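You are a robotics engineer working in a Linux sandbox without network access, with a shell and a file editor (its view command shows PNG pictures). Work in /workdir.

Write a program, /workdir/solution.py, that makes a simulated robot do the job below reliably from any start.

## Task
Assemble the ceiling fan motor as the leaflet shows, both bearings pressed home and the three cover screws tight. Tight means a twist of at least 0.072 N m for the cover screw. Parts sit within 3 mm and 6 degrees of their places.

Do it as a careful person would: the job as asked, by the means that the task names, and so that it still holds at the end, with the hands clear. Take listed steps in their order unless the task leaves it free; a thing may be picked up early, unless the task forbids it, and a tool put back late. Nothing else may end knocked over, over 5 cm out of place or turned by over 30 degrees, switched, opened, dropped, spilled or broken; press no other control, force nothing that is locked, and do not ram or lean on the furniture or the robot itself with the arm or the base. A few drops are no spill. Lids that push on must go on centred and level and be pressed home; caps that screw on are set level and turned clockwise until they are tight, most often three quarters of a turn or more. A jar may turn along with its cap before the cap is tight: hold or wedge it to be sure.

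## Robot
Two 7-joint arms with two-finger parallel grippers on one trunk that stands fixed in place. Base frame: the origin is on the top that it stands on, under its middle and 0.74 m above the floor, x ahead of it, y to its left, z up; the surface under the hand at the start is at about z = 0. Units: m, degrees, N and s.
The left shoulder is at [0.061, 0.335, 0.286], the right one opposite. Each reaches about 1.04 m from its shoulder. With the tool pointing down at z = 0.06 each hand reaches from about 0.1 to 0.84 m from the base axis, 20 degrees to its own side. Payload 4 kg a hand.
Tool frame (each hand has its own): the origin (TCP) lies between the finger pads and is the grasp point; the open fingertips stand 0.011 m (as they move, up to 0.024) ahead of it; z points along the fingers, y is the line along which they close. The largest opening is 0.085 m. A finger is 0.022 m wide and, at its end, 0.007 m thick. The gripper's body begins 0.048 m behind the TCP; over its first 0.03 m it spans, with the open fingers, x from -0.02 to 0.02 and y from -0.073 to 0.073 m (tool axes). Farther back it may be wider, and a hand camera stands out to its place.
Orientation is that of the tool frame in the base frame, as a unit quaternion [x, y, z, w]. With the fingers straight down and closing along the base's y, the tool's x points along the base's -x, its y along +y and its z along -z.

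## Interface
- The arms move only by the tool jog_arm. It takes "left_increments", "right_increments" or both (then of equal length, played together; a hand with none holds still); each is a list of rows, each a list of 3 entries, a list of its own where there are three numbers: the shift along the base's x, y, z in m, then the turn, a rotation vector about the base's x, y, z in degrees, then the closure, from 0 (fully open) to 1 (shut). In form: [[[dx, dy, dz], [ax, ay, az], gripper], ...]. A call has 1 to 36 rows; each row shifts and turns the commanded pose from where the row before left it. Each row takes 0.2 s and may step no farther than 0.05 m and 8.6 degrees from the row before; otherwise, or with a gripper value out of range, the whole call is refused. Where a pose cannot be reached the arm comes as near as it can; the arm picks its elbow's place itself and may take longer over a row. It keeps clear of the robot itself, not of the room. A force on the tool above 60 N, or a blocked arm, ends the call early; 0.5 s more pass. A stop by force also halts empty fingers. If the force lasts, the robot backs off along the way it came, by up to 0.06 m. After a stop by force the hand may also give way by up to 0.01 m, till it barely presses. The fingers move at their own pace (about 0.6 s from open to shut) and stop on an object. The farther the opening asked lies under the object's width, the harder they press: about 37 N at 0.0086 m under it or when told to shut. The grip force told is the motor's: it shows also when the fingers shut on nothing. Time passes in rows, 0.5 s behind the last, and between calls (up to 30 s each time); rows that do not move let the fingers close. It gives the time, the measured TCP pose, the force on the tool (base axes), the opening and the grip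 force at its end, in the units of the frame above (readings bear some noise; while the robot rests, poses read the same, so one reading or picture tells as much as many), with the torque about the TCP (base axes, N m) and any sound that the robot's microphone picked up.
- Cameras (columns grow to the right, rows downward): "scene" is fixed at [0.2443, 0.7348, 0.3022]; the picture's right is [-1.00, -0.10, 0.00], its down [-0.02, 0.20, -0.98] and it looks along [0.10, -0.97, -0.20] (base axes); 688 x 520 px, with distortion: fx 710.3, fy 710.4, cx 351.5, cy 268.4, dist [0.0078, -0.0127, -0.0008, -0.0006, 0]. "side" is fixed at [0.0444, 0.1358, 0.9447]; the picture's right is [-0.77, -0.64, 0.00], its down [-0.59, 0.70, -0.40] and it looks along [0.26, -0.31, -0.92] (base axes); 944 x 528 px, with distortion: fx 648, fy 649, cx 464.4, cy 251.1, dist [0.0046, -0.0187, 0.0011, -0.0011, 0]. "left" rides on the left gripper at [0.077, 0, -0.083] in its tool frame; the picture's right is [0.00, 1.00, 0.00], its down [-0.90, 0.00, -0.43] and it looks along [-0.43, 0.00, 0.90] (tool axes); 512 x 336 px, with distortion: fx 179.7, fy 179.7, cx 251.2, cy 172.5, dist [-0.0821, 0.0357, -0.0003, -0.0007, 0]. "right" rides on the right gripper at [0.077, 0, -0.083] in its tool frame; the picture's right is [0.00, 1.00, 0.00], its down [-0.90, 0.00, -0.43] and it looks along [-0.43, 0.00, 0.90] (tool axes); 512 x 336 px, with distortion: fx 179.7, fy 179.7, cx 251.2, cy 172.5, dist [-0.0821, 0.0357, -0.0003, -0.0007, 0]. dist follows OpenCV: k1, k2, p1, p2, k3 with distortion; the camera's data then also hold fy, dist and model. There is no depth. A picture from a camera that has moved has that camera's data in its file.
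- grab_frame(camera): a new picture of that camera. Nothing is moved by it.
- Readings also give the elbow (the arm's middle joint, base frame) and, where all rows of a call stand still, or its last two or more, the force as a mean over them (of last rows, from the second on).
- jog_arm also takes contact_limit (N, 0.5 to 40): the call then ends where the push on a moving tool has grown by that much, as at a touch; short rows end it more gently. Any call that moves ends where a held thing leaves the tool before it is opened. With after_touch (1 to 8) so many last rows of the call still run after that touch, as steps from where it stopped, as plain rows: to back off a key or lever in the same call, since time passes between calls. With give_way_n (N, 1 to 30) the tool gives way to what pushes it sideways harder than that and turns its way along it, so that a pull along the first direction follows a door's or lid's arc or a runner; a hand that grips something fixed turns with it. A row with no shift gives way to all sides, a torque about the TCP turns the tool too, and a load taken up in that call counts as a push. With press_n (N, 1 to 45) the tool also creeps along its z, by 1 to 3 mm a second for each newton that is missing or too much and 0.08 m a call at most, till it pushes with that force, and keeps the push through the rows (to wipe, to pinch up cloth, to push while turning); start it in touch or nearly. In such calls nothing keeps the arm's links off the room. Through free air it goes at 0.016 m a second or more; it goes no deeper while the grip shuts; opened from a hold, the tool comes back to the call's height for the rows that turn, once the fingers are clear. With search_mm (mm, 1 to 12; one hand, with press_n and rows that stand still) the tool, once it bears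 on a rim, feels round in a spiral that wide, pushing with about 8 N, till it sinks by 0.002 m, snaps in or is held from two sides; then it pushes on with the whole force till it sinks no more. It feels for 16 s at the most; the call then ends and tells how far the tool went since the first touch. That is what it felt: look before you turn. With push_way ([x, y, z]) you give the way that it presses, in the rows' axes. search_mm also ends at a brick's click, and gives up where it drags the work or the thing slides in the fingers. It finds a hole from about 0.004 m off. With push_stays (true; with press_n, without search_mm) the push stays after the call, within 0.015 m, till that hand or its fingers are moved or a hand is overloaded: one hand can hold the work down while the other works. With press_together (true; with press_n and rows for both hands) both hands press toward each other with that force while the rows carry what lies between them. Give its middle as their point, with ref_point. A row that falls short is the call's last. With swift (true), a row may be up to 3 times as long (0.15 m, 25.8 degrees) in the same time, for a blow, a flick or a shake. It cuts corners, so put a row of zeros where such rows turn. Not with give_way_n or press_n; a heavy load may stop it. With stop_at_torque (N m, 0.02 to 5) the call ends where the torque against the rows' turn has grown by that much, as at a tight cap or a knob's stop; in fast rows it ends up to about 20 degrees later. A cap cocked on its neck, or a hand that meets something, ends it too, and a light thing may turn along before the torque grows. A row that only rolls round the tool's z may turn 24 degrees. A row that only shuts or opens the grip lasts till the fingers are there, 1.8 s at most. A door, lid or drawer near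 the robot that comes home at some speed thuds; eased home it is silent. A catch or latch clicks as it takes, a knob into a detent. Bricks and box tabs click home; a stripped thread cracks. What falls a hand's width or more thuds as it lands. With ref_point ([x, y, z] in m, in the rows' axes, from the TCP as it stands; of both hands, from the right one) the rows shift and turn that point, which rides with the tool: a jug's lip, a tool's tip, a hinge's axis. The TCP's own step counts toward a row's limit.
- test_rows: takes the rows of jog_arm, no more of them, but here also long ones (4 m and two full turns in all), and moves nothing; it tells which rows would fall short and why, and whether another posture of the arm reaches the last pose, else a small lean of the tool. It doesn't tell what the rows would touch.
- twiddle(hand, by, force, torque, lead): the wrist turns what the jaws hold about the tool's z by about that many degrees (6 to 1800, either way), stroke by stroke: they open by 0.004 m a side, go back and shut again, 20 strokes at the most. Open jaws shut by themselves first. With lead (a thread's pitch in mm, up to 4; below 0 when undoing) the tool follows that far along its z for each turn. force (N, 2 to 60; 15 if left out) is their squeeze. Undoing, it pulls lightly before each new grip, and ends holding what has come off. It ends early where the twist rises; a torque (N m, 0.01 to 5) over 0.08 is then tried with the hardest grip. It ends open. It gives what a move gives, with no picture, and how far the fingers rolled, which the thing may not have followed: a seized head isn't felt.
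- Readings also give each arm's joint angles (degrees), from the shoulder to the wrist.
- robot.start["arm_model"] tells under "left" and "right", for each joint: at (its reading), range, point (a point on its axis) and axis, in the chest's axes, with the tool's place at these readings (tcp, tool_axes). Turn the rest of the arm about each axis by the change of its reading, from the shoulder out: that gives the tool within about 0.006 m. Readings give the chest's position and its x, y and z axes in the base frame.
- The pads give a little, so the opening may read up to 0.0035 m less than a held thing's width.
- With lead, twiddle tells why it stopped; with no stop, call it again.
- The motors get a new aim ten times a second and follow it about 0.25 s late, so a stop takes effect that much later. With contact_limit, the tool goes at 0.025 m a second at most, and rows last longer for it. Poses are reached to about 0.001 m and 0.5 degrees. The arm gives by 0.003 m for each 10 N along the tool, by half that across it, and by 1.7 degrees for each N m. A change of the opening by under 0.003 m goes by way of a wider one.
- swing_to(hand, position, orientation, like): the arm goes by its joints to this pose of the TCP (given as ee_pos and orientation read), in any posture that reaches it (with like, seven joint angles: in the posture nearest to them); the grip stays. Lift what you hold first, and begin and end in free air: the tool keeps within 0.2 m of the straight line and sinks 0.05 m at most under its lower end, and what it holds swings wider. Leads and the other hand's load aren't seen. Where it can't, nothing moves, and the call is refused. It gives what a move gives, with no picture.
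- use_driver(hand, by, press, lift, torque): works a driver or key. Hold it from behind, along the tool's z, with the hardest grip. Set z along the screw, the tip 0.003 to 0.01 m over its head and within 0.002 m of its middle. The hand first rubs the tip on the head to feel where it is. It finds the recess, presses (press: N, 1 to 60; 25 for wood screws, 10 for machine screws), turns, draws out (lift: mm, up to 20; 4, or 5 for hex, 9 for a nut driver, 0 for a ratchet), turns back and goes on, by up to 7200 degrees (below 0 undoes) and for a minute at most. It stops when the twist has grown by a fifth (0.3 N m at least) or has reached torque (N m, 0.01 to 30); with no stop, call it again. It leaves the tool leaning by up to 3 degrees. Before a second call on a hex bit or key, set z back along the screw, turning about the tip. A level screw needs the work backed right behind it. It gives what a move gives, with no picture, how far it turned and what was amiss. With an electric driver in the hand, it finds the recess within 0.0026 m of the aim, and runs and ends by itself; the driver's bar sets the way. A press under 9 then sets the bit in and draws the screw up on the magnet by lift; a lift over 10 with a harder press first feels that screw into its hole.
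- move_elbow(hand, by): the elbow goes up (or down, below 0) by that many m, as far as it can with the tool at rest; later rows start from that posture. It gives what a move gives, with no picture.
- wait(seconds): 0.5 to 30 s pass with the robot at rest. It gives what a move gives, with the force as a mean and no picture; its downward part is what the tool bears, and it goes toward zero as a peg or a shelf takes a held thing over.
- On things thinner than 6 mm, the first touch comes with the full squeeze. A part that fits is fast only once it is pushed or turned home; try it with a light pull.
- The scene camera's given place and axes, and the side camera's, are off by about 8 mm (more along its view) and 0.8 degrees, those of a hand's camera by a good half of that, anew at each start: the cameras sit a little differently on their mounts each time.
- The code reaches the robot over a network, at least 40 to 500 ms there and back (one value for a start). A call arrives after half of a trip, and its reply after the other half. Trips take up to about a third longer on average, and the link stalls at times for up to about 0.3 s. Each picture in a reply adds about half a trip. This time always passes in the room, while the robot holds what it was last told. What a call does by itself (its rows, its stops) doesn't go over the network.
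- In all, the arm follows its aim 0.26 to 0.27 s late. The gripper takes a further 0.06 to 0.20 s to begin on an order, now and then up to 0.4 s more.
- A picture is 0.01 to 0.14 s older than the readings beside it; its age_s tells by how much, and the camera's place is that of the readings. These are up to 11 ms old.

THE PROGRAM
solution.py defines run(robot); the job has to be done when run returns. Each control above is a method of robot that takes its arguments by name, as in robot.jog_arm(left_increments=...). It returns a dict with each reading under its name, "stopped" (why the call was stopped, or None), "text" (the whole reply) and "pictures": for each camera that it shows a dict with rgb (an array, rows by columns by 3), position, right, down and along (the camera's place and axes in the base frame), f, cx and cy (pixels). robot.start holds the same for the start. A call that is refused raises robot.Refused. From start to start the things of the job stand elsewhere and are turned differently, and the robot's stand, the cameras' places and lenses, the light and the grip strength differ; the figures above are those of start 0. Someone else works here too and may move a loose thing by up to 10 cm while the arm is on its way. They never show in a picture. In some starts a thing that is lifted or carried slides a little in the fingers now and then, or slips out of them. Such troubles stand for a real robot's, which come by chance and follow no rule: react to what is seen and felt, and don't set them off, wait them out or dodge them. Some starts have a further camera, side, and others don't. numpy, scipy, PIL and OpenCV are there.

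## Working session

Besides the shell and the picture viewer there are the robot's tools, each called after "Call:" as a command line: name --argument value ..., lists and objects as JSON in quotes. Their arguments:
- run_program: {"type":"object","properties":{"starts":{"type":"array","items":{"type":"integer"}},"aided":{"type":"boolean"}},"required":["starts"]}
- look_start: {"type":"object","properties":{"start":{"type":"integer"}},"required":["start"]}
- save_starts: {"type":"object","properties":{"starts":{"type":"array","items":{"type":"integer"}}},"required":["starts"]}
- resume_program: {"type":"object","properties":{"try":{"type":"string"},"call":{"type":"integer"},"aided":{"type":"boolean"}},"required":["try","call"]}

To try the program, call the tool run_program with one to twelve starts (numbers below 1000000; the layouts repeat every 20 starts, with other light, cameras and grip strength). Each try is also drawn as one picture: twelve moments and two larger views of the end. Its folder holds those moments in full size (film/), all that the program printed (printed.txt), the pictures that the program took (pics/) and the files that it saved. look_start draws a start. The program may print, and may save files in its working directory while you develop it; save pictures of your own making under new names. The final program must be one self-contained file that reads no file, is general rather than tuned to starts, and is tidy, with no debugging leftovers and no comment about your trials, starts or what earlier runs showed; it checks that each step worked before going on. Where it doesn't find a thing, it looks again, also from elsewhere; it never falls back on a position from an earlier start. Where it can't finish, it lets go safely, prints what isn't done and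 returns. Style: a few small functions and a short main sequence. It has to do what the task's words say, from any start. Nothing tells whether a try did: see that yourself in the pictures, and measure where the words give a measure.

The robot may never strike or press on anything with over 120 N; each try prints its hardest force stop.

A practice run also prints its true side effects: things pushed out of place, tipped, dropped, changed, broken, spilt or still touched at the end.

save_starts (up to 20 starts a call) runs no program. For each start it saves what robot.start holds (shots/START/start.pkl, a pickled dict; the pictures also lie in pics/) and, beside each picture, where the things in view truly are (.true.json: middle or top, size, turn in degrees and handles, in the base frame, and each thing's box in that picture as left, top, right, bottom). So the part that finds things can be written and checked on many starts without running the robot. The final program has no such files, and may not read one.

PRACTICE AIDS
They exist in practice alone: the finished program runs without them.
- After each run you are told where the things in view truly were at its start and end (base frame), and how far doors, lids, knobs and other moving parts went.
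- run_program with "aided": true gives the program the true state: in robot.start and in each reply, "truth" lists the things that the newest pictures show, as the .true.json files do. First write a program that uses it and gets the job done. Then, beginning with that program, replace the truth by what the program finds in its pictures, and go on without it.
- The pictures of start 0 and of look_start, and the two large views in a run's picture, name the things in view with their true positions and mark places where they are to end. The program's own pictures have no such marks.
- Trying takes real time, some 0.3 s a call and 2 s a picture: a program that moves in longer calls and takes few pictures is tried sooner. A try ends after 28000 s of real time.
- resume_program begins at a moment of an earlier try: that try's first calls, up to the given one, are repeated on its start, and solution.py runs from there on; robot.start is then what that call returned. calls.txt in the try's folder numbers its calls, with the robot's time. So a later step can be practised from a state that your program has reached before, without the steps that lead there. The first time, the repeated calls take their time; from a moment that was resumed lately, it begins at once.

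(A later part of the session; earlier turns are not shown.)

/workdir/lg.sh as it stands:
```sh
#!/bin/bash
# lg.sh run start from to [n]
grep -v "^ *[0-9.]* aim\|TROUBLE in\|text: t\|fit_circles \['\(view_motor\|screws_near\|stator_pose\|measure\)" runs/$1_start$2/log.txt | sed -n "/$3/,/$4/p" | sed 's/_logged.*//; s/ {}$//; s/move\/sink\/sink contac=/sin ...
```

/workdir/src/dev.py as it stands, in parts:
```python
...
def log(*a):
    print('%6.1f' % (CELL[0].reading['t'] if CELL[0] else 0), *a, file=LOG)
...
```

Call:
run_program --starts '[0,2,8,18,23,26,29,30,31,34,35,36]' --aided true

```text
start 0: the program ran to its end; ended at 1008 s after 687 calls; force stops 0; side effects: none; picture: runs/022_start0/film.png
truly, at the start (base frame, m): rotor ring middle [0.251, -0.306, 0.009], turned 102.0 degrees; wound stator middle [0.43, -0.264, 0.061], turned -81.0 degrees; upper motor cover middle [0.415, 0.145, 0.021], turned -70.0 degrees; grey dust seal middle [0.231, -0.133, 0.005], turned 180.0 degrees; small black bearing middle [0.201, 0.006, 0.005], turned 68.0 degrees; large red bearing middle [0.187, 0.086, 0.006], turned 75.0 degrees; cover screw middle [0.505, -0.035, 0.041], turned -90.0 degrees; cover screw middle [0.505, -0.065, 0.041], turned -90.0 degrees; cover screw middle [0.505, -0.095, 0.041], turned -90.0 degrees; yellow screwdriver middle [0.505, -0.128, 0.083], turned -90.0 degrees; stator block middle [0.43, -0.264, 0.008], turned -81.0 degrees; ceiling fan motor leaflet middle [0.637, -0.08, 0.133], turned -90.0 degrees; lower motor cover middle [0.36, -0.08, 0.018], turned -90.0 degrees; yellow sleeve middle [0.32, 0.31, 0.03], turned -90.0 degrees; black sleeve middle [0.32, 0.35, 0.03], turned -90.0 degrees; shielded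 bearing middle [0.44, 0.4, 0.005], turned -90.0 degrees
truly, at the end (base frame, m): rotor ring middle [0.359, -0.094, 0.05], turned 110.0 degrees; wound stator middle [0.359, -0.087, 0.079], turned -14.0 degrees; upper motor cover middle [0.359, -0.089, 0.07], turned -53.0 degrees; grey dust seal middle [0.231, -0.133, 0.005], turned 180.0 degrees; small black bearing middle [0.36, -0.099, 0.028], turned 74.0 degrees; large red bearing middle [0.359, -0.088, 0.073], turned 82.0 degrees; cover screw middle [0.3, -0.137, 0.062], turned 137.0 degrees; cover screw middle [0.428, -0.121, 0.063], turned 157.0 degrees; cover screw middle [0.351, -0.021, 0.04], turned -85.0 degrees; lower motor cover middle [0.36, -0.098, 0.032], turned -53.0 degrees; yellow screwdriver middle [0.496, -0.121, 0.053], turned -48.0 degrees; stator block middle [0.429, -0.265, 0.008], turned -81.0 degrees; ceiling fan motor leaflet middle [0.637, -0.08, 0.133], turned -90.0 degrees; large stator middle [0.36, 0.57, 0.061], turned -90.0 degrees
[tighten screw 2] Trouble: the screwdriver touches nothing
[tighten screw 2] Trouble: the motor does not look as it should
[tighten screw 2] Trouble: the motor does not look as it should
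[tighten screw 2] Trouble: the motor does not look as it should
[tighten screw 2] Trouble: the motor does not look as it should
Not done: tighten screw 2; tighten screw 3; put the screwdriver back; fit the dust seal
t 1007.9 real 1582

start 2: the program ran to its end; ended at 2619 s after 1912 calls; force stops 0; side effects: none; picture: runs/022_start2/film.png
truly, at the start (base frame, m): rotor ring middle [0.187, -0.592, 0.009], turned 164.0 degrees; wound stator middle [0.459, -0.609, 0.056], turned -86.0 degrees; upper motor cover middle [0.423, -0.142, 0.021], turned -79.0 degrees; grey dust seal middle [0.151, -0.381, 0.005], turned 120.0 degrees; small black bearing middle [0.288, -0.184, 0.005], turned 179.0 degrees; large red bearing middle [0.208, -0.23, 0.006], turned -36.0 degrees; cover screw middle [0.505, -0.335, 0.041], turned -90.0 degrees; cover screw middle [0.505, -0.365, 0.041], turned -90.0 degrees; cover screw middle [0.505, -0.395, 0.041], turned -90.0 degrees; yellow screwdriver middle [0.505, -0.428, 0.083], turned -90.0 degrees; yellow sleeve middle [0.32, 0.01, 0.03], turned -90.0 degrees; black sleeve middle [0.32, 0.05, 0.03], turned -90.0 degrees; shielded bearing middle [0.44, 0.1, 0.005], turned -90.0 degrees; red sleeve middle [0.32, 0.09, 0.03], turned -90.0 degrees; sleeve rack middle [0.32, 0.07, 0.014], turned -90.0 degrees; lower motor cover middle [0.36, -0.38, 0.018], turned -90.0 degrees
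truly, at the end (base frame, m): rotor ring middle [0.361, -0.379, 0.036], turned -152.0 degrees; wound stator middle [0.361, -0.379, 0.066], turned -29.0 degrees; upper motor cover middle [0.361, -0.379, 0.057], turned -93.0 degrees; grey dust seal middle [0.361, -0.379, 0.083], turned -177.0 degrees; small black bearing middle [0.361, -0.38, 0.013], turned 166.0 degrees; large red bearing middle [0.361, -0.379, 0.06], turned -53.0 degrees; cover screw middle [0.287, -0.376, 0.038], turned 152.0 degrees; cover screw middle [0.395, -0.445, 0.038], turned 79.0 degrees; cover screw middle [0.4, -0.317, 0.038], turned -166.0 degrees; yellow screwdriver middle [0.506, -0.429, 0.083], turned -104.0 degrees; lower motor cover middle [0.361, -0.38, 0.018], turned -92.0 degrees; stator block middle [0.473, -0.518, 0.008], turned -91.0 degrees; ceiling fan motor leaflet middle [0.637, -0.38, 0.133], turned -90.0 degrees
[press the black bearing home] Trouble: the fingers missed the small black bearing
[fit the rotor ring] Trouble: the rotor ring has moved
[fit the upper cover] Trouble: the upper cover does not go in
[fit the upper cover] Trouble: the holes of the two covers do not line up
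[fit the upper cover] Trouble: the upper cover did not come up
[fit the upper cover] Trouble: the upper cover has slid in the fingers
[tighten screw 1] Trouble: the bit does not turn the screw
[tighten screw 2] Trouble: the screwdriver has slid in the fingers
[tighten screw 3] Trouble: the screwdriver has slid in the fingers
The motor is assembled.
t 2618.9 real 4587

start 8: the program ran to its end; ended at 2242 s after 1528 calls; force stops 0; side effects: none; picture: runs/022_start8/film.png
truly, at the start (base frame, m): rotor ring middle [0.163, -0.57, 0.009], turned 28.0 degrees; wound stator middle [0.415, -0.609, 0.056], turned 65.0 degrees; upper motor cover middle [0.411, -0.178, 0.021], turned 81.0 degrees; grey dust seal middle [0.133, -0.398, 0.005], turned 57.0 degrees; small black bearing middle [0.251, -0.238, 0.005], turned -26.0 degrees; large red bearing middle [0.174, -0.312, 0.006], turned 140.0 degrees; cover screw middle [0.505, -0.335, 0.041], turned -90.0 degrees; cover screw middle [0.505, -0.365, 0.041], turned -90.0 degrees; cover screw middle [0.505, -0.395, 0.041], turned -90.0 degrees; yellow screwdriver middle [0.505, -0.428, 0.083], turned -90.0 degrees; stator block middle [0.471, -0.532, 0.008], turned -107.0 degrees; ceiling fan motor leaflet middle [0.637, -0.38, 0.133], turned -90.0 degrees; lower motor cover middle [0.36, -0.38, 0.018], turned -90.0 degrees; yellow sleeve middle [0.32, 0.01, 0.03], turned -90.0 degrees; black sleeve middle [0.32, 0.05, 0.03], turned -90.0 degrees; red sleeve middle [0.32, 0.09, 0.03], turned -90.0 degrees
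truly, at the end (base frame, m): rotor ring middle [0.36, -0.379, 0.036], turned 87.0 degrees; wound stator middle [0.36, -0.379, 0.066], turned 9.0 degrees; upper motor cover middle [0.359, -0.379, 0.057], turned 29.0 degrees; grey dust seal middle [0.133, -0.398, 0.005], turned 57.0 degrees; small black bearing middle [0.36, -0.379, 0.013], turned -43.0 degrees; large red bearing middle [0.36, -0.379, 0.06], turned 139.0 degrees; cover screw middle [0.286, -0.377, 0.038], turned 155.0 degrees; cover screw middle [0.395, -0.444, 0.038], turned 97.0 degrees; ceiling fan motor leaflet middle [0.637, -0.38, 0.133], turned -90.0 degrees; yellow screwdriver middle [0.491, -0.466, 0.015], turned -149.0 degrees; stator block middle [0.47, -0.533, 0.008], turned -107.0 degrees; lower motor cover middle [0.36, -0.379, 0.018], turned -92.0 degrees
[set screw 3] Trouble: no screw is to be seen in the block
[set screw 3] Trouble: no screw is to be seen in the block
[tighten screw 3] Trouble: the bit does not turn the screw
[tighten screw 3] Trouble: the bit does not turn the screw
[tighten screw 3] Trouble: the fingers missed the screwdriver
[tighten screw 3] Trouble: the fingers missed the screwdriver
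[tighten screw 3] Trouble: the fingers missed the screwdriver
Not done: tighten screw 3; put the screwdriver back; fit the dust seal
t 2242.3 real 3898

start 18: the program ran to its end; ended at 1137 s after 742 calls; force stops 0; side effects: none; picture: runs/022_start18/film.png
truly, at the start (base frame, m): rotor ring middle [0.284, -0.361, 0.009], turned 135.0 degrees; wound stator middle [0.459, -0.361, 0.061], turned -65.0 degrees; upper motor cover middle [0.407, 0.113, 0.021], turned 100.0 degrees; grey dust seal middle [0.498, -0.235, 0.005], turned -34.0 degrees; small black bearing middle [0.434, -0.255, 0.005], turned -79.0 degrees; large red bearing middle [0.202, 0.173, 0.006], turned -172.0 degrees; cover screw middle [0.505, -0.085, 0.041], turned -90.0 degrees; cover screw middle [0.505, -0.115, 0.041], turned -90.0 degrees; cover screw middle [0.505, -0.145, 0.041], turned -90.0 degrees; yellow screwdriver middle [0.505, -0.178, 0.083], turned -90.0 degrees; stator block middle [0.459, -0.361, 0.008], turned -65.0 degrees; ceiling fan motor leaflet middle [0.637, -0.13, 0.133], turned -90.0 degrees; lower motor cover middle [0.36, -0.13, 0.018], turned -90.0 degrees; yellow sleeve middle [0.32, 0.26, 0.03], turned -90.0 degrees
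truly, at the end (base frame, m): rotor ring middle [0.355, -0.144, 0.051], turned -169.0 degrees; wound stator middle [0.357, -0.137, 0.08], turned -8.0 degrees; upper motor cover middle [0.357, -0.14, 0.071], turned 174.0 degrees; grey dust seal middle [0.498, -0.235, 0.005], turned -34.0 degrees; small black bearing middle [0.353, -0.151, 0.029], turned 5.0 degrees; large red bearing middle [0.357, -0.139, 0.074], turned 170.0 degrees; cover screw middle [0.288, -0.173, 0.066], turned 132.0 degrees; cover screw middle [0.416, -0.185, 0.063], turned 145.0 degrees; cover screw middle [0.362, -0.072, 0.039], turned -92.0 degrees; lower motor cover middle [0.353, -0.149, 0.034], turned -64.0 degrees; yellow screwdriver middle [0.498, -0.172, 0.068], turned -92.0 degrees; ceiling fan motor leaflet middle [0.639, -0.13, 0.133], turned -90.0 degrees; stator block middle [0.458, -0.361, 0.008], turned -65.0 degrees; large stator middle [0.36, 0.52, 0.061], turned -90.0 degrees
[tighten screw 2] Trouble: the screwdriver touches nothing
[tighten screw 2] Trouble: the motor does not look as it should
[tighten screw 2] Trouble: the motor does not look as it should
[tighten screw 2] Trouble: the motor does not look as it should
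[tighten screw 2] Trouble: the motor does not look as it should
Not done: tighten screw 2; tighten screw 3; put the screwdriver back; fit the dust seal
t 1137.2 real 1845

start 23: the program ran to its end; ended at 847 s after 788 calls; force stops 0; side effects: none; picture: runs/022_start23/film.png
truly, at the start (base frame, m): rotor ring middle [0.57, -0.62, 0.009], turned 57.0 degrees; wound stator middle [0.703, -0.347, 0.056], turned -118.0 degrees; upper motor cover middle [0.375, -0.161, 0.021], turned 57.0 degrees; grey dust seal middle [0.591, -0.449, 0.005], turned -77.0 degrees; small black bearing middle [0.345, -0.43, 0.005], turned 101.0 degrees; large red bearing middle [0.439, -0.487, 0.006], turned -173.0 degrees; cover screw middle [0.594, -0.162, 0.041], turned -45.0 degrees; cover screw middle [0.615, -0.184, 0.041], turned -45.0 degrees; cover screw middle [0.636, -0.205, 0.041], turned -45.0 degrees; yellow sleeve middle [0.219, -0.049, 0.03], turned -45.0 degrees; black sleeve middle [0.191, -0.021, 0.03], turned -45.0 degrees; red sleeve middle [0.163, 0.007, 0.03], turned -45.0 degrees; sleeve rack middle [0.177, -0.007, 0.014], turned -45.0 degrees; shielded bearing middle [0.24, 0.099, 0.005], turned -45.0 degrees; blue sleeve middle [0.134, 0.035, 0.03], turned -45.0 degrees; lower motor cover middle [0.523, -0.297, 0.018], turned -45.0 degrees
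truly, at the end (base frame, m): rotor ring middle [0.57, -0.62, 0.009], turned 57.0 degrees; wound stator middle [0.703, -0.347, 0.056], turned -118.0 degrees; upper motor cover middle [0.375, -0.161, 0.021], turned 57.0 degrees; grey dust seal middle [0.591, -0.449, 0.005], turned -77.0 degrees; small black bearing middle [0.523, -0.297, 0.014], turned 114.0 degrees; large red bearing middle [0.439, -0.487, 0.006], turned -173.0 degrees; cover screw middle [0.594, -0.162, 0.041], turned -45.0 degrees; cover screw middle [0.615, -0.184, 0.041], turned -45.0 degrees; cover screw middle [0.636, -0.205, 0.041], turned -45.0 degrees; yellow screwdriver middle [0.659, -0.227, 0.082], turned -45.0 degrees; lower motor cover middle [0.523, -0.297, 0.018], turned -45.0 degrees; stator leaflet middle [0.257, 0.356, 0.133], turned -45.0 degrees; stator block middle [0.752, -0.395, 0.008], turned -39.0 degrees; ceiling fan motor leaflet middle [0.708, -0.094, 0.133], turned -45.0 degrees; shielded bearing middle [0.24, 0.099, 0.005], turned -45.0 degrees
[press the black bearing home] Trouble: the small black bearing has slid in the fingers
[press the black bearing home] Trouble: the small black bearing is not to be seen
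[press the black bearing home] Trouble: the small black bearing is not to be seen
[press the black bearing home] Trouble: the small black bearing is not to be seen
[press the black bearing home] Trouble: the small black bearing has moved
Not done: press the black bearing home; fit the rotor ring; fit the stator; press the red bearing home; fit the upper cover; set screw 1; set screw 2; set screw 3; tighten screw 1; tighten screw 2; tighten screw 3; put the screwdriver back; fit the dust seal
t 846.9 real 1214

start 26: the program ran to its end; ended at 1999 s after 1171 calls; force stops 0; side effects: none; picture: runs/022_start26/film.png
truly, at the start (base frame, m): rotor ring middle [0.518, -0.592, 0.009], turned -89.0 degrees; wound stator middle [0.765, -0.431, 0.056], turned 93.0 degrees; upper motor cover middle [0.409, -0.138, 0.021], turned -137.0 degrees; grey dust seal middle [0.375, -0.49, 0.005], turned -91.0 degrees; small black bearing middle [0.212, -0.141, 0.005], turned 47.0 degrees; large red bearing middle [0.276, -0.241, 0.006], turned -9.0 degrees; cover screw middle [0.594, -0.163, 0.041], turned -45.0 degrees; cover screw middle [0.615, -0.184, 0.041], turned -45.0 degrees; cover screw middle [0.636, -0.205, 0.041], turned -45.0 degrees; ceiling fan motor leaflet middle [0.715, -0.098, 0.133], turned -44.0 degrees; yellow screwdriver middle [0.66, -0.228, 0.083], turned -45.0 degrees; yellow sleeve middle [0.219, -0.049, 0.03], turned -45.0 degrees; lower motor cover middle [0.523, -0.297, 0.018], turned -45.0 degrees; black sleeve middle [0.191, -0.021, 0.03], turned -45.0 degrees; shielded bearing middle [0.24, 0.099, 0.005], turned -45.0 degrees; red sleeve middle [0.163, 0.007, 0.03], turned -45.0 degrees
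truly, at the end (base frame, m): rotor ring middle [0.523, -0.297, 0.036], turned -61.0 degrees; wound stator middle [0.523, -0.297, 0.066], turned 138.0 degrees; upper motor cover middle [0.523, -0.297, 0.057], turned -167.0 degrees; grey dust seal middle [0.523, -0.297, 0.083], turned -60.0 degrees; small black bearing middle [0.522, -0.297, 0.013], turned 1.0 degrees; large red bearing middle [0.523, -0.297, 0.06], turned -39.0 degrees; cover screw middle [0.593, -0.318, 0.043], turned 161.0 degrees; cover screw middle [0.505, -0.225, 0.038], turned -132.0 degrees; yellow screwdriver middle [0.659, -0.23, 0.083], turned -27.0 degrees; lower motor cover middle [0.522, -0.297, 0.018], turned -46.0 degrees; ceiling fan motor leaflet middle [0.715, -0.098, 0.133], turned -44.0 degrees; stator block middle [0.714, -0.366, 0.008], turned -44.0 degrees; stator leaflet middle [0.257, 0.356, 0.133], turned -45.0 degrees; shielded bearing middle [0.24, 0.099, 0.005], turned -45.0 degrees
[tighten screw 3] Trouble: the bit does not turn the screw
The motor is assembled.
t 1998.5 real 3271

start 29: the program ran to its end; ended at 1130 s after 765 calls; force stops 0; side effects: none; picture: runs/022_start29/film.png
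truly, at the start (base frame, m): rotor ring middle [0.589, -0.619, 0.009], turned -111.0 degrees; wound stator middle [0.736, -0.399, 0.061], turned -35.0 degrees; upper motor cover middle [0.385, -0.112, 0.021], turned -34.0 degrees; grey dust seal middle [0.495, -0.445, 0.005], turned -78.0 degrees; small black bearing middle [0.311, -0.337, 0.005], turned 167.0 degrees; large red bearing middle [0.221, -0.361, 0.006], turned 129.0 degrees; yellow screwdriver middle [0.66, -0.228, 0.083], turned -45.0 degrees; ceiling fan motor leaflet middle [0.717, -0.1, 0.133], turned -43.0 degrees; lower motor cover middle [0.523, -0.297, 0.018], turned -45.0 degrees; yellow sleeve middle [0.219, -0.049, 0.03], turned -45.0 degrees; black sleeve middle [0.191, -0.021, 0.03], turned -45.0 degrees; shielded bearing middle [0.24, 0.099, 0.005], turned -45.0 degrees; red sleeve middle [0.163, 0.007, 0.03], turned -45.0 degrees
truly, at the end (base frame, m): rotor ring middle [0.526, -0.297, 0.036], turned -79.0 degrees; wound stator middle [0.526, -0.297, 0.067], turned -25.0 degrees; upper motor cover middle [0.526, -0.297, 0.057], turned -43.0 degrees; grey dust seal middle [0.495, -0.445, 0.005], turned -78.0 degrees; small black bearing middle [0.526, -0.297, 0.014], turned 169.0 degrees; large red bearing middle [0.526, -0.297, 0.06], turned 131.0 degrees; cover screw middle [0.598, -0.314, 0.044], turned 177.0 degrees; ceiling fan motor leaflet middle [0.718, -0.099, 0.133], turned -43.0 degrees; yellow screwdriver middle [0.688, -0.214, 0.015], turned -136.0 degrees; lower motor cover middle [0.526, -0.297, 0.018], turned -43.0 degrees; stator block middle [0.734, -0.399, 0.008], turned -34.0 degrees; stator leaflet middle [0.257, 0.356, 0.133], turned -45.0 degrees; shielded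 bearing middle [0.24, 0.099, 0.005], turned -45.0 degrees
[tighten screw 2] Trouble: the screwdriver touches nothing
[tighten screw 2] Trouble: the fingers missed the screwdriver
[tighten screw 2] Trouble: the fingers missed the screwdriver
[tighten screw 2] Trouble: the fingers missed the screwdriver
[tighten screw 2] Trouble: the fingers missed the screwdriver
Not done: tighten screw 2; tighten screw 3; put the screwdriver back; fit the dust seal
t 1130.2 real 1783

start 30: the program ran to its end; ended at 2132 s after 1266 calls; force stops 0; side effects: none; picture: runs/022_start30/film.png
truly, at the start (base frame, m): rotor ring middle [0.269, -0.289, 0.009], turned -93.0 degrees; wound stator middle [0.444, -0.37, 0.056], turned -137.0 degrees; upper motor cover middle [0.431, 0.129, 0.021], turned 85.0 degrees; grey dust seal middle [0.149, -0.131, 0.005], turned 115.0 degrees; small black bearing middle [0.245, 0.244, 0.005], turned -71.0 degrees; large red bearing middle [0.262, 0.046, 0.006], turned 60.0 degrees; cover screw middle [0.505, -0.035, 0.041], turned -90.0 degrees; cover screw middle [0.505, -0.065, 0.041], turned -90.0 degrees; cover screw middle [0.505, -0.095, 0.041], turned -90.0 degrees; yellow screwdriver middle [0.505, -0.128, 0.083], turned -90.0 degrees; ceiling fan motor leaflet middle [0.638, -0.077, 0.133], turned -90.0 degrees; stator block middle [0.45, -0.29, 0.008], turned -90.0 degrees; lower motor cover middle [0.36, -0.08, 0.018], turned -90.0 degrees; yellow sleeve middle [0.32, 0.31, 0.03], turned -90.0 degrees; black sleeve middle [0.32, 0.35, 0.03], turned -90.0 degrees; red sleeve middle [0.32, 0.39, 0.03], turned -90.0 degrees
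truly, at the end (base frame, m): rotor ring middle [0.361, -0.079, 0.036], turned -91.0 degrees; wound stator middle [0.361, -0.079, 0.066], turned -161.0 degrees; upper motor cover middle [0.361, -0.079, 0.057], turned 30.0 degrees; grey dust seal middle [0.362, -0.079, 0.083], turned 101.0 degrees; small black bearing middle [0.361, -0.079, 0.013], turned -106.0 degrees; large red bearing middle [0.361, -0.079, 0.06], turned -15.0 degrees; cover screw middle [0.287, -0.079, 0.038], turned 155.0 degrees; cover screw middle [0.398, -0.143, 0.038], turned 100.0 degrees; cover screw middle [0.398, -0.015, 0.038], turned -150.0 degrees; yellow screwdriver middle [0.504, -0.128, 0.083], turned -104.0 degrees; lower motor cover middle [0.361, -0.079, 0.018], turned -90.0 degrees; ceiling fan motor leaflet middle [0.638, -0.077, 0.133], turned -90.0 degrees; stator block middle [0.45, -0.29, 0.008], turned -90.0 degrees; large stator middle [0.36, 0.57, 0.061], turned -90.0 degrees
[press the black bearing home] Trouble: stopped in row 10 (right hand): the held thing left the tool; the commanded pose is now the measured one
[tighten screw 3] Trouble: the screwdriver has slid in the fingers
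The motor is assembled.
t 2132.0 real 3774

start 31: the program ran to its end; ended at 2102 s after 1201 calls; force stops 0; side effects: none; picture: runs/022_start31/film.png
truly, at the start (base frame, m): rotor ring middle [0.292, -0.305, 0.009], turned 112.0 degrees; wound stator middle [0.456, -0.262, 0.061], turned -92.0 degrees; upper motor cover middle [0.412, 0.154, 0.021], turned -76.0 degrees; grey dust seal middle [0.113, -0.046, 0.005], turned 50.0 degrees; small black bearing middle [0.226, -0.124, 0.005], turned 115.0 degrees; large red bearing middle [0.222, 0.155, 0.006], turned 47.0 degrees; cover screw middle [0.505, -0.035, 0.041], turned -90.0 degrees; cover screw middle [0.505, -0.065, 0.041], turned -90.0 degrees; cover screw middle [0.505, -0.095, 0.041], turned -90.0 degrees; yellow screwdriver middle [0.505, -0.128, 0.083], turned -90.0 degrees; ceiling fan motor leaflet middle [0.637, -0.08, 0.133], turned -90.0 degrees; lower motor cover middle [0.36, -0.08, 0.018], turned -90.0 degrees; stator block middle [0.456, -0.262, 0.008], turned -92.0 degrees; yellow sleeve middle [0.32, 0.31, 0.03], turned -90.0 degrees; black sleeve middle [0.32, 0.35, 0.03], turned -90.0 degrees; red sleeve middle [0.32, 0.39, 0.03], turned -90.0 degrees
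truly, at the end (base frame, m): rotor ring middle [0.361, -0.079, 0.036], turned 169.0 degrees; wound stator middle [0.361, -0.08, 0.066], turned -61.0 degrees; upper motor cover middle [0.361, -0.079, 0.057], turned -91.0 degrees; grey dust seal middle [0.361, -0.08, 0.083], turned 108.0 degrees; small black bearing middle [0.361, -0.08, 0.013], turned 144.0 degrees; large red bearing middle [0.361, -0.08, 0.06], turned -54.0 degrees; cover screw middle [0.287, -0.079, 0.038], turned 159.0 degrees; cover screw middle [0.398, -0.144, 0.038], turned 93.0 degrees; cover screw middle [0.399, -0.016, 0.038], turned -157.0 degrees; yellow screwdriver middle [0.505, -0.129, 0.083], turned -92.0 degrees; lower motor cover middle [0.361, -0.08, 0.018], turned -90.0 degrees; ceiling fan motor leaflet middle [0.637, -0.08, 0.133], turned -90.0 degrees; stator block middle [0.455, -0.262, 0.008], turned -92.0 degrees; large stator middle [0.36, 0.57, 0.061], turned -90.0 degrees
[press the red bearing home] Trouble: the fingers missed the large red bearing
[fit the dust seal] Trouble: the dust seal does not go in
The motor is assembled.
t 2101.4 real 3457

start 34: the program ran to its end; ended at 1463 s after 1000 calls; force stops 0; side effects: none; picture: runs/022_start34/film.png
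truly, at the start (base frame, m): rotor ring middle [0.508, -0.631, 0.009], turned 58.0 degrees; wound stator middle [0.813, -0.441, 0.056], turned 111.0 degrees; upper motor cover middle [0.393, -0.111, 0.021], turned -33.0 degrees; grey dust seal middle [0.555, -0.432, 0.005], turned 126.0 degrees; small black bearing middle [0.392, -0.402, 0.005], turned -70.0 degrees; large red bearing middle [0.201, -0.241, 0.006], turned 157.0 degrees; lower motor cover middle [0.523, -0.297, 0.018], turned -45.0 degrees; yellow screwdriver middle [0.66, -0.228, 0.083], turned -45.0 degrees; ceiling fan motor leaflet middle [0.719, -0.101, 0.133], turned -45.0 degrees; yellow sleeve middle [0.219, -0.049, 0.03], turned -45.0 degrees; black sleeve middle [0.191, -0.021, 0.03], turned -45.0 degrees; shielded bearing middle [0.24, 0.099, 0.005], turned -45.0 degrees; stator block middle [0.735, -0.381, 0.008], turned -45.0 degrees; red sleeve middle [0.163, 0.007, 0.03], turned -45.0 degrees
truly, at the end (base frame, m): rotor ring middle [0.524, -0.296, 0.036], turned 103.0 degrees; wound stator middle [0.524, -0.296, 0.066], turned 127.0 degrees; upper motor cover middle [0.524, -0.296, 0.057], turned -45.0 degrees; grey dust seal middle [0.524, -0.295, 0.083], turned 77.0 degrees; small black bearing middle [0.524, -0.296, 0.013], turned -70.0 degrees; large red bearing middle [0.524, -0.296, 0.06], turned 126.0 degrees; yellow screwdriver middle [0.665, -0.229, 0.082], turned -44.0 degrees; lower motor cover middle [0.524, -0.296, 0.018], turned -45.0 degrees; ceiling fan motor leaflet middle [0.719, -0.101, 0.133], turned -45.0 degrees; stator block middle [0.735, -0.381, 0.008], turned -45.0 degrees; stator leaflet middle [0.257, 0.356, 0.133], turned -45.0 degrees
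[fit the dust seal] Trouble: the dust seal does not go in
The motor is assembled.
t 1463.3 real 2700

start 35: the program ran to its end; ended at 2224 s after 1553 calls; force stops 0; side effects: none; picture: runs/022_start35/film.png
truly, at the start (base frame, m): rotor ring middle [0.235, -0.284, 0.009], turned -172.0 degrees; wound stator middle [0.443, -0.253, 0.056], turned 64.0 degrees; upper motor cover middle [0.424, 0.14, 0.021], turned 80.0 degrees; grey dust seal middle [0.236, -0.144, 0.005], turned -82.0 degrees; small black bearing middle [0.16, -0.044, 0.005], turned -39.0 degrees; large red bearing middle [0.256, 0.087, 0.006], turned -117.0 degrees; cover screw middle [0.505, -0.035, 0.041], turned -90.0 degrees; cover screw middle [0.505, -0.065, 0.041], turned -90.0 degrees; cover screw middle [0.505, -0.095, 0.041], turned -90.0 degrees; yellow screwdriver middle [0.505, -0.128, 0.083], turned -90.0 degrees; ceiling fan motor leaflet middle [0.638, -0.086, 0.133], turned -92.0 degrees; stator block middle [0.467, -0.32, 0.008], turned -92.0 degrees; lower motor cover middle [0.36, -0.08, 0.018], turned -90.0 degrees; yellow sleeve middle [0.32, 0.31, 0.03], turned -90.0 degrees
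truly, at the end (base frame, m): rotor ring middle [0.358, -0.079, 0.036], turned -126.0 degrees; wound stator middle [0.358, -0.08, 0.066], turned -174.0 degrees; upper motor cover middle [0.358, -0.08, 0.057], turned 30.0 degrees; grey dust seal middle [0.358, -0.08, 0.083], turned -67.0 degrees; small black bearing middle [0.359, -0.08, 0.013], turned -24.0 degrees; large red bearing middle [0.358, -0.08, 0.06], turned -133.0 degrees; cover screw middle [0.285, -0.08, 0.038], turned 152.0 degrees; cover screw middle [0.396, -0.144, 0.038], turned 92.0 degrees; cover screw middle [0.396, -0.016, 0.038], turned -141.0 degrees; yellow screwdriver middle [0.504, -0.129, 0.083], turned -74.0 degrees; lower motor cover middle [0.359, -0.08, 0.018], turned -90.0 degrees; ceiling fan motor leaflet middle [0.638, -0.086, 0.133], turned -92.0 degrees; stator block middle [0.467, -0.32, 0.008], turned -92.0 degrees; large stator middle [0.36, 0.57, 0.061], turned -90.0 degrees
[tighten screw 1] Trouble: the bit does not turn the screw
[tighten screw 3] Trouble: the bit does not turn the screw
The motor is assembled.
t 2224.3 real 3973

start 36: the program ran to its end; ended at 1112 s after 791 calls; force stops 0; side effects: none; picture: runs/022_start36/film.png
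truly, at the start (base frame, m): rotor ring middle [0.265, -0.278, 0.009], turned 110.0 degrees; wound stator middle [0.444, -0.237, 0.056], turned 82.0 degrees; upper motor cover middle [0.4, 0.162, 0.021], turned -75.0 degrees; grey dust seal middle [0.217, 0.024, 0.005], turned 15.0 degrees; small black bearing middle [0.194, -0.109, 0.005], turned 56.0 degrees; large red bearing middle [0.243, 0.078, 0.006], turned -85.0 degrees; cover screw middle [0.505, -0.035, 0.041], turned -90.0 degrees; cover screw middle [0.505, -0.065, 0.041], turned -90.0 degrees; cover screw middle [0.505, -0.095, 0.041], turned -90.0 degrees; yellow screwdriver middle [0.505, -0.128, 0.083], turned -90.0 degrees; stator block middle [0.474, -0.308, 0.008], turned -101.0 degrees; lower motor cover middle [0.36, -0.08, 0.018], turned -90.0 degrees; yellow sleeve middle [0.32, 0.31, 0.03], turned -90.0 degrees; ceiling fan motor leaflet middle [0.638, -0.092, 0.133], turned -91.0 degrees; black sleeve middle [0.32, 0.35, 0.03], turned -90.0 degrees; red sleeve middle [0.32, 0.39, 0.03], turned -90.0 degrees
truly, at the end (base frame, m): rotor ring middle [0.358, -0.081, 0.036], turned 111.0 degrees; wound stator middle [0.359, -0.081, 0.066], turned 161.0 degrees; upper motor cover middle [0.359, -0.081, 0.057], turned -120.0 degrees; grey dust seal middle [0.217, 0.024, 0.005], turned 15.0 degrees; small black bearing middle [0.359, -0.081, 0.013], turned 27.0 degrees; large red bearing middle [0.359, -0.081, 0.06], turned -128.0 degrees; cover screw middle [0.294, -0.045, 0.038], turned 175.0 degrees; cover screw middle [0.36, -0.155, 0.043], turned 90.0 degrees; cover screw middle [0.423, -0.043, 0.043], turned -151.0 degrees; ceiling fan motor leaflet middle [0.651, -0.091, 0.133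], turned -89.0 degrees; yellow screwdriver middle [0.508, -0.201, 0.013], turned 142.0 degrees; lower motor cover middle [0.359, -0.081, 0.018], turned -119.0 degrees; stator block middle [0.475, -0.31, 0.008], turned -101.0 degrees; large stator middle [0.36, 0.57, 0.061], turned -90.0 degrees
[fit the rotor ring] Trouble: stopped in row 9 (right hand): the held thing left the tool; the commanded pose is now the measured one
[tighten screw 2] Trouble: the screwdriver has slid in the fingers
[tighten screw 2] Trouble: the fingers missed the screwdriver
[tighten screw 2] Trouble: the fingers missed the screwdriver
[tighten screw 2] Trouble: the fingers missed the screwdriver
[tighten screw 2] Trouble: the fingers missed the screwdriver
Not done: tighten screw 2; tighten screw 3; put the screwdriver back; fit the dust seal
t 1111.8 real 1698
```

```bash
cd /workdir; cat > st.sh <<'EOF'
#!/bin/bash
# st.sh run start [n] : driver phase summary
sed -n '/===== set screw 3/,$p' runs/$1_start$2/log.txt | grep -E "^ *[0-9.]+ (stroke|snug|touch|feel_tip|take_driver|TROUBLE|=====|insert|set_down|close_on)" | sed 's/stroke z //; s/screw \[(\[/s /; s/\.0,/,/g; s/\.0\]/]/g; s/)\]$//; s/  */ /g' | cut -c1-170 | sed -n "${3:-1,60}p"
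EOF
chmod +x st.sh; ./st.sh 022 0; ./lg.sh 022 0 "===== tighten screw 1" "motor does not" 40 200
```

```text
 614.1 ===== set screw 3 True call 466 real 894
 646.6 close_on screwdriver miss [ 0.1 0.2 -0.3] w 0.0260 grip 36.6
 651.0 take_driver held [ -0.4 -0.6 130.6] w 0.0260
 657.1 touch -1.4
 659.6 feel_tip held [ 0. -0.1 129.2] w 0.0260 true mid [array([ 1.8, 0.1, 52.6]
 682.9 [49.2 48.8 48.5 48.6] off [ 0.7 -0.1] rose 0 tip [ 0. -0.1 129.2] j7 -128 mid [ 3. 0.4 51.8] s -0, -0, 42], -86, 0
 705.1 [48.7 48.5 48.2 48. ] off [-0.1 -0.1] rose 0 tip [ -0.4 0.6 129.2] j7 -128 mid [ 2.8 -0.4 52.2] s 1, -0, 42], 6, 0
 728.2 [48.6 48. 47.8 47.5] off [ 0.1 -0.1] rose 0 tip [ -0.7 0.5 129.2] j7 -128 mid [ 2.9 -0.4 52.7] s 1, -0, 41], 97, 0
 751.3 [48.3 47.5 46.9 46.7] off [ 0.2 -0. ] rose 0 tip [ -0.7 0.3 129.2] j7 -129 mid [ 2.2 -0.3 51.9] s 0, -0, 41], -84, 0
 774.5 [46.9 46.8 46.6 46.5] off [-0.3 -0. ] rose 0 tip [ -0.6 0.2 129.2] j7 -128 mid [ 3. -0. 52.7] s 1, -1, 40], 6, 0
 797.7 [46.4 46.2 46. 45.8] off [-0.1 -0.2] rose 0 tip [ -0.6 0.2 129.2] j7 -129 mid [ 2.3 -0.6 52. ] s 0, -0, 39], 97, 0
 821.1 [46. 45.8 45.6 45.1] off [0. 0.1] rose 0 tip [ -0.4 0.1 129.2] j7 -128 mid [ 2.4 0.1 52.3] s 0, -1, 39], -173, 0
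 844.3 [45.1 44.9 44.7 44.7] off [ 0.2 -0.1] rose 0 tip [ -0.4 0. 129.2] j7 -128 mid [ 2.8 0.1 51.9] s 0, -1, 38], -83, 0
 863.1 [44.6 44.1 44.4] off [-0.3 0.6] rose 1 tip [ -0.4 -0.2 129.2] j7 21 mid [ 1. 0.8 52.6] s 0, -1, 38], 163, 0
 867.4 snug True T [-0.03, -0.01, 0.16] mid [ 1.2 0.9 52.4] s -1, -2, 38], 153, 0
 868.5 ===== tighten screw 1 True call 609 real 1421
 882.1 [41.7] off [ 0.3 -0.7] rose 0 tip [ -0.4 -0.2 129.2] j7 121 mid [-15.5 -0.4 49.9] s 31, 23, 63], 157, 13
 891.1 touch TROUBLE the screwdriver touches nothing
 891.1 TROUBLE in tighten screw 2 : the screwdriver touches nothing
 905.7 touch TROUBLE the screwdriver touches nothing
 905.7 feel_tip TROUBLE the screwdriver touches nothing
 916.5 touch TROUBLE the screwdriver touches nothing
 916.5 feel_tip TROUBLE the screwdriver touches nothing
 927.2 touch TROUBLE the screwdriver touches nothing
 927.2 feel_tip TROUBLE the screwdriver touches nothing
 939.5 set_down screwdriver
 953.5 TROUBLE in tighten screw 2 : the motor does not look as it should
 971.7 TROUBLE in tighten screw 2 : the motor does not look as it should
 985.7 TROUBLE in tighten screw 2 : the motor does not look as it should
1002.9 TROUBLE in tighten screw 2 : the motor does not look as it should
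1006.9 ===== tighten screw 2 False call 686 real 1581
 868.5 ===== tighten screw 1 True call 609 real 1421
 882.1    sunk: foot [ 0.3966 -0.1441  0.0417] F [0.5, 0.2, -0.4] T [0.0, 0.06, -0.01]
 882.1 stroke z [41.7] off [ 0.3 -0.7] rose 0 tip [ -0.4  -0.2 129.2] j7 121 mid [-15.5  -0.4  49.9] screw [([31.0, 23.0, 63.0], 157.0, 13)]
 891.1    sunk: foot [ 0.407  -0.1382  0.0149] F [0.6, 0.9, -1.0] T [0.0, -0.04, -0.02]
 891.1 touch TROUBLE the screwdriver touches nothing
 905.7    sunk: foot [ 0.5074 -0.1094  0.0139] F [0.2, -0.1, -0.6] T [0.0, 0.02, -0.02]
 905.7 touch TROUBLE the screwdriver touches nothing
 905.7 feel_tip TROUBLE the screwdriver touches nothing
 916.5    sunk: foot [ 0.5068 -0.1076  0.0163] F [-0.3, 0.7, -0.8] T [-0.02, 0.02, 0.02]
 916.5 touch TROUBLE the screwdriver touches nothing
 916.5 feel_tip TROUBLE the screwdriver touches nothing
 927.2    sunk: foot [ 0.5076 -0.1085  0.0153] F [0.3, 0.4, -0.6] T [0.01, 0.02, -0.01]
 927.2 touch TROUBLE the screwdriver touches nothing
 927.2 feel_tip TROUBLE the screwdriver touches nothing
 939.5    sunk: foot [ 0.5041 -0.1252 -0.0098] F [0.4, 0.4, -0.4] T [0.0, 0.01, 0.0]
 939.5 set_down screwdriver
 947.1 #646 p060_view_motor_tighten
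 953.5 #650 p061_view_motor_tighten
 953.5 view_motor TROUBLE the motor does not look as it should
```

```bash
cd /workdir && for s in 18 29 36; do echo "--- $s"; ./st.sh 022 $s 1,24; done
```

```text
--- 18
 652.2 ===== set screw 3 True call 464 real 983
 686.4 close_on screwdriver miss [-0.1 0.6 1. ] w 0.0260 grip 37.9
 690.9 take_driver held [ -0.2 -0.2 131.9] w 0.0260
 697.3 touch -0.9
 700.0 feel_tip held [ -0.5 -0.6 131. ] w 0.0256 true mid [array([-0.4, 0.5, 54.1]
 725.8 [50.2 48.9 48.6 48.6] off [ 0.1 -0.2] rose 0 tip [ -0.5 -0.6 131. ] j7 -113 mid [-0.6 -0.2 53.6] s -1, 0, 42], -12, 0
 750.2 [48.4 48.3 48. 47.7] off [-0.2 -0.2] rose 0 tip [ -1. 0. 131.] j7 -118 mid [-0.8 -0.5 53.8] s -0, -1, 42], 80, 0
 774.4 [47.9 47.7 47.5 47.4] off [-0.1 0.2] rose 0 tip [ -0.8 0.2 131. ] j7 -122 mid [-0.4 -0.1 53.4] s -0, -0, 41], 169, 0
 798.5 [47.1 46.9 46.7 46.6] off [0.1 0.3] rose 0 tip [ -0.9 0.1 131. ] j7 -123 mid [-0.7 -0. 53.7] s -0, -1, 41], -101, 0
 822.5 [47.3 46.4 46.1 46. ] off [0.1 0.1] rose 0 tip [ -0.9 0.1 131. ] j7 -125 mid [-0. 0.4 54.1] s -0, -0, 40], -11, 0
 846.4 [47.5 46.8 46.7 46.4] off [-0.1 -0.1] rose 0 tip [ -0.7 0.2 131. ] j7 -128 mid [-0.3 -0. 53.5] s -0, 0, 39], 86, 0
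 870.5 [46.2 45.2 45.3 45.1] off [-0.2 -0.2] rose 0 tip [ -0.7 0.2 131. ] j7 -128 mid [-0.3 0.1 54.2] s -0, -1, 39], -102, 0
 884.7 [49.9] off [ 0.2 -0. ] rose 0 tip [ -0.6 0.1 131. ] j7 133 mid [-0.7 -0.9 58.9] s -0, -1, 39], -103, 0
 890.8 touch 7.3
 903.8 [42.6 42.2] off [ 0.2 -0.1] rose 0 tip [ -0.6 0.1 138.3] j7 45 mid [-1.4 -0.2 58.5] s 0, -1, 39], 167, 0
 910.4 touch 0.1
 919.4 [42.3] off [0.1 0. ] rose 0 tip [ -0.6 0.1 138.4] j7 131 mid [-0.9 0.1 58.7] s -0, -1, 39], 167, 0
 937.5 [45.4 45.2 43.7 42.1] off [-0.1 -0.5] rose 0 tip [ -0.6 0.1 138.4] j7 -128 mid [-1.2 0. 58.5] s -0, -0, 39], 69, 0
 956.1 [42.8 41.9] off [ 1.2 -1.4] rose 0 tip [ -0.6 0.1 138.4] j7 45 mid [-1.6 0.2 58.3] s -0, -0, 38], -14, 0
 967.7 [42.9 41.6] off [1. 2.2] rose 0 tip [ -0.6 0.1 138.4] j7 45 mid [-1. -0. 58.] s -0, -1, 38], -103, 0
 974.4 touch -2.0
 988.4 [45.1 44. ] off [ 0.2 -0.2] rose 1 tip [ -0.6 0.1 136.4] j7 46 mid [-1.1 0.4 59.4] s -0, -1, 38], 168, 0
 994.1 snug True T [0.08, 0.02, 0.21] mid [-1.6 0.5 59.1] s -0, -1, 38], 151, 0
 995.5 ===== tighten screw 1 True call 664 real 1677
--- 29
 632.4 ===== set screw 3 True call 464 real 977
 666.0 close_on screwdriver miss [ 0.6 -0.4 1.1] w 0.0260 grip 26.7
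 670.5 take_driver held [ -0.5 -1.4 132. ] w 0.0260
 676.9 touch -1.1
 679.5 feel_tip held [ -0.5 0.4 130.9] w 0.0260 true mid [array([-0.4, 0.1, 53.5]
 703.5 [48.9 48.7 48.5 48.1] off [ 0. -0.2] rose 0 tip [ -0.5 0.4 130.9] j7 -109 mid [-1.5 0.2 53. ] s 1, 1, 42], -44, 0
 727.5 [48.2 48. 47.5 47.5] off [-0.2 -0.4] rose 0 tip [ -1.3 0.4 130.9] j7 -111 mid [-2.3 0.9 53.4] s 1, 1, 42], 46, 0
 747.5 [48.6 47.3 47. 46.8] off [0.1 0.5] rose 0 tip [ -2. -0. 130.9] j7 -111 mid [-1.6 0.1 53.7] s 0, 0, 42], 46, 0
 771.5 [47.1 46.8 46.6 46.6] off [ 0.6 -0.1] rose 0 tip [ -2.2 -0.2 130.9] j7 -112 mid [-2.2 0.2 53.5] s 0, 1, 42], 46, 0
 795.3 [47.2 46.9 46.9 45.9] off [-0.1 0. ] rose 0 tip [ -2.2 -0.2 130.9] j7 -113 mid [-2.3 0.2 53.8] s 0, 0, 40], 42, 0
 818.9 [45.8 45.5 45.4 45.5] off [ 0.2 -0.4] rose 0 tip [ -1.8 -0.1 130.9] j7 -112 mid [-2.3 -0.2 53.4] s 1, 1, 39], 136, 0
 840.0 [45.4 45.2 44.9 44.7] off [0.3 0.3] rose 0 tip [ -2.1 -0.2 130.9] j7 -113 mid [-1.8 -0.5 53.6] s 1, 0, 39], -134, 0
 860.2 [44.7 44.5 44.2 44.1] off [-0. 0.1] rose 0 tip [ -2.4 -0.2 130.9] j7 -113 mid [-1.9 0.1 53. ] s 0, -0, 38], -44, 0
 879.0 [45. 43.9 43.9] off [-0.3 -0.2] rose 1 tip [ -2.4 -0.1 130.9] j7 34 mid [-1. 0.2 53.8] s 33, 124, 43], -76, 0
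 882.4 snug True T [-0.01, 0.08, 0.16] mid [-1.6 -0.1 53.8] s -1, -0, 38], -157, 0
 883.8 ===== tighten screw 1 True call 596 real 1500
 899.7 [42.5 37. ] off [ 4. -0.3] rose 1 tip [ -2.4 -0.1 130.9] j7 80 mid [-8.2 0.3 53.7] s -4, 1, 44], 177, 0
 908.5 snug False T [-0.18, -0.19, 0.03] mid [-9.2 0.1 52.8] s -15, 7, 44], 177, 0
 914.2 touch 4.1
 925.8 [42.2] off [-0.1 -0.4] rose 0 tip [ -2.4 -0.1 134.9] j7 122 mid [-9.1 0.9 52.9] s 4, 1, 44], 177, 0
 935.2 touch TROUBLE the screwdriver touches nothing
 935.2 TROUBLE in tighten screw 2 : the screwdriver touches nothing
 948.2 touch TROUBLE the screwdriver touches nothing
 948.2 feel_tip TROUBLE the screwdriver touches nothing
--- 36
 657.4 ===== set screw 3 True call 502 real 969
 689.5 close_on screwdriver miss [-0.1 -0. 0.4] w 0.0262 grip 41.6
 693.9 take_driver held [ 0.1 -0.5 131.3] w 0.0262
 700.0 touch -1.1
 702.5 feel_tip held [ 0.5 0.4 130.2] w 0.0262 true mid [array([-1.5, 1.1, 53.3]
 726.8 [50.7 48.7 48.4 48.2] off [ 1.3 -0.8] rose 0 tip [ 0.5 0.4 130.2] j7 -110 mid [-1.9 -0.8 52.4] s 1, 1, 42], 8, 0
 746.8 [49.2 48.1 47.9 47.7] off [-0.2 -0. ] rose 0 tip [ 0.1 0.4 130.2] j7 -116 mid [-1.1 -0.8 53. ] s 1, -0, 42], 97, 0
 769.7 [47.8 47.5 47.3 47.2] off [-0. -0.2] rose 0 tip [ 0. 0.5 130.2] j7 -120 mid [-2. -0.8 53.4] s 1, 0, 41], -173, 0
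 792.7 [47.1 47.2 46.8 46.5] off [0. 0.] rose 0 tip [ 0.1 0.3 130.2] j7 -122 mid [-1.3 -0.1 52.7] s 1, 0, 40], -83, 0
 815.8 [46.5 46.3 46.1 45.9] off [ 0.1 -0.2] rose 0 tip [ 0.1 0.3 130.2] j7 -124 mid [-1.5 -0. 53.1] s 1, -1, 40], 7, 0
 838.6 [47.2 46.3 45.9 45.7] off [-0.1 0.3] rose 0 tip [ 0.2 0.1 130.2] j7 -124 mid [-1.7 -0.9 52.9] s 1, -0, 39], 175, 0
 861.5 [46.7 45.6 45.3 45.1] off [-0.1 0.1] rose 0 tip [ 0.3 0.2 130.2] j7 -125 mid [-1.9 -0.5 53.3] s 1, 0, 39], -94, 0
 883.2 [45.2 44.9 44.7 44.7] off [-0. -0.1] rose 0 tip [ 0.3 0. 130.2] j7 -126 mid [-1.9 -0.5 53. ] s 1, -1, 38], -5, 0
 900.1 [47.2 46.9] off [ 0.1 -0.3] rose 0 tip [ 0.4 0. 130.2] j7 40 mid [-2.9 0.8 56.2] s 1, -1, 38], -97, 0
 905.6 touch 5.1
 914.2 [45.4 45.4] off [ 0.1 -0. ] rose 1 tip [ 0.4 0. 135.3] j7 108 mid [-2.7 -0.2 59.7] s 1, 0, 38], -119, 0
 917.4 snug True T [-0.1, -0.02, 0.14] mid [-3.4 -0. 59.6] s 1, 0, 38], -125, 0
 918.5 ===== tighten screw 1 True call 650 real 1482
 930.2 [65.5] off [19.5 14.5] rose 0 tip [ 0.4 0. 135.3] j7 127 mid [18.3 14.3 61. ] s -55, -26, 43], 90, 0
 935.1 touch 29.0
 936.7 TROUBLE in tighten screw 2 : the screwdriver has slid in the fingers
 951.5 touch -24.2
 954.0 feel_tip held [ 1. 2.4 140.1] w 0.0269 true mid [array([21.4, 9.4, 62.4]
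 968.1 insert screwdriver
```

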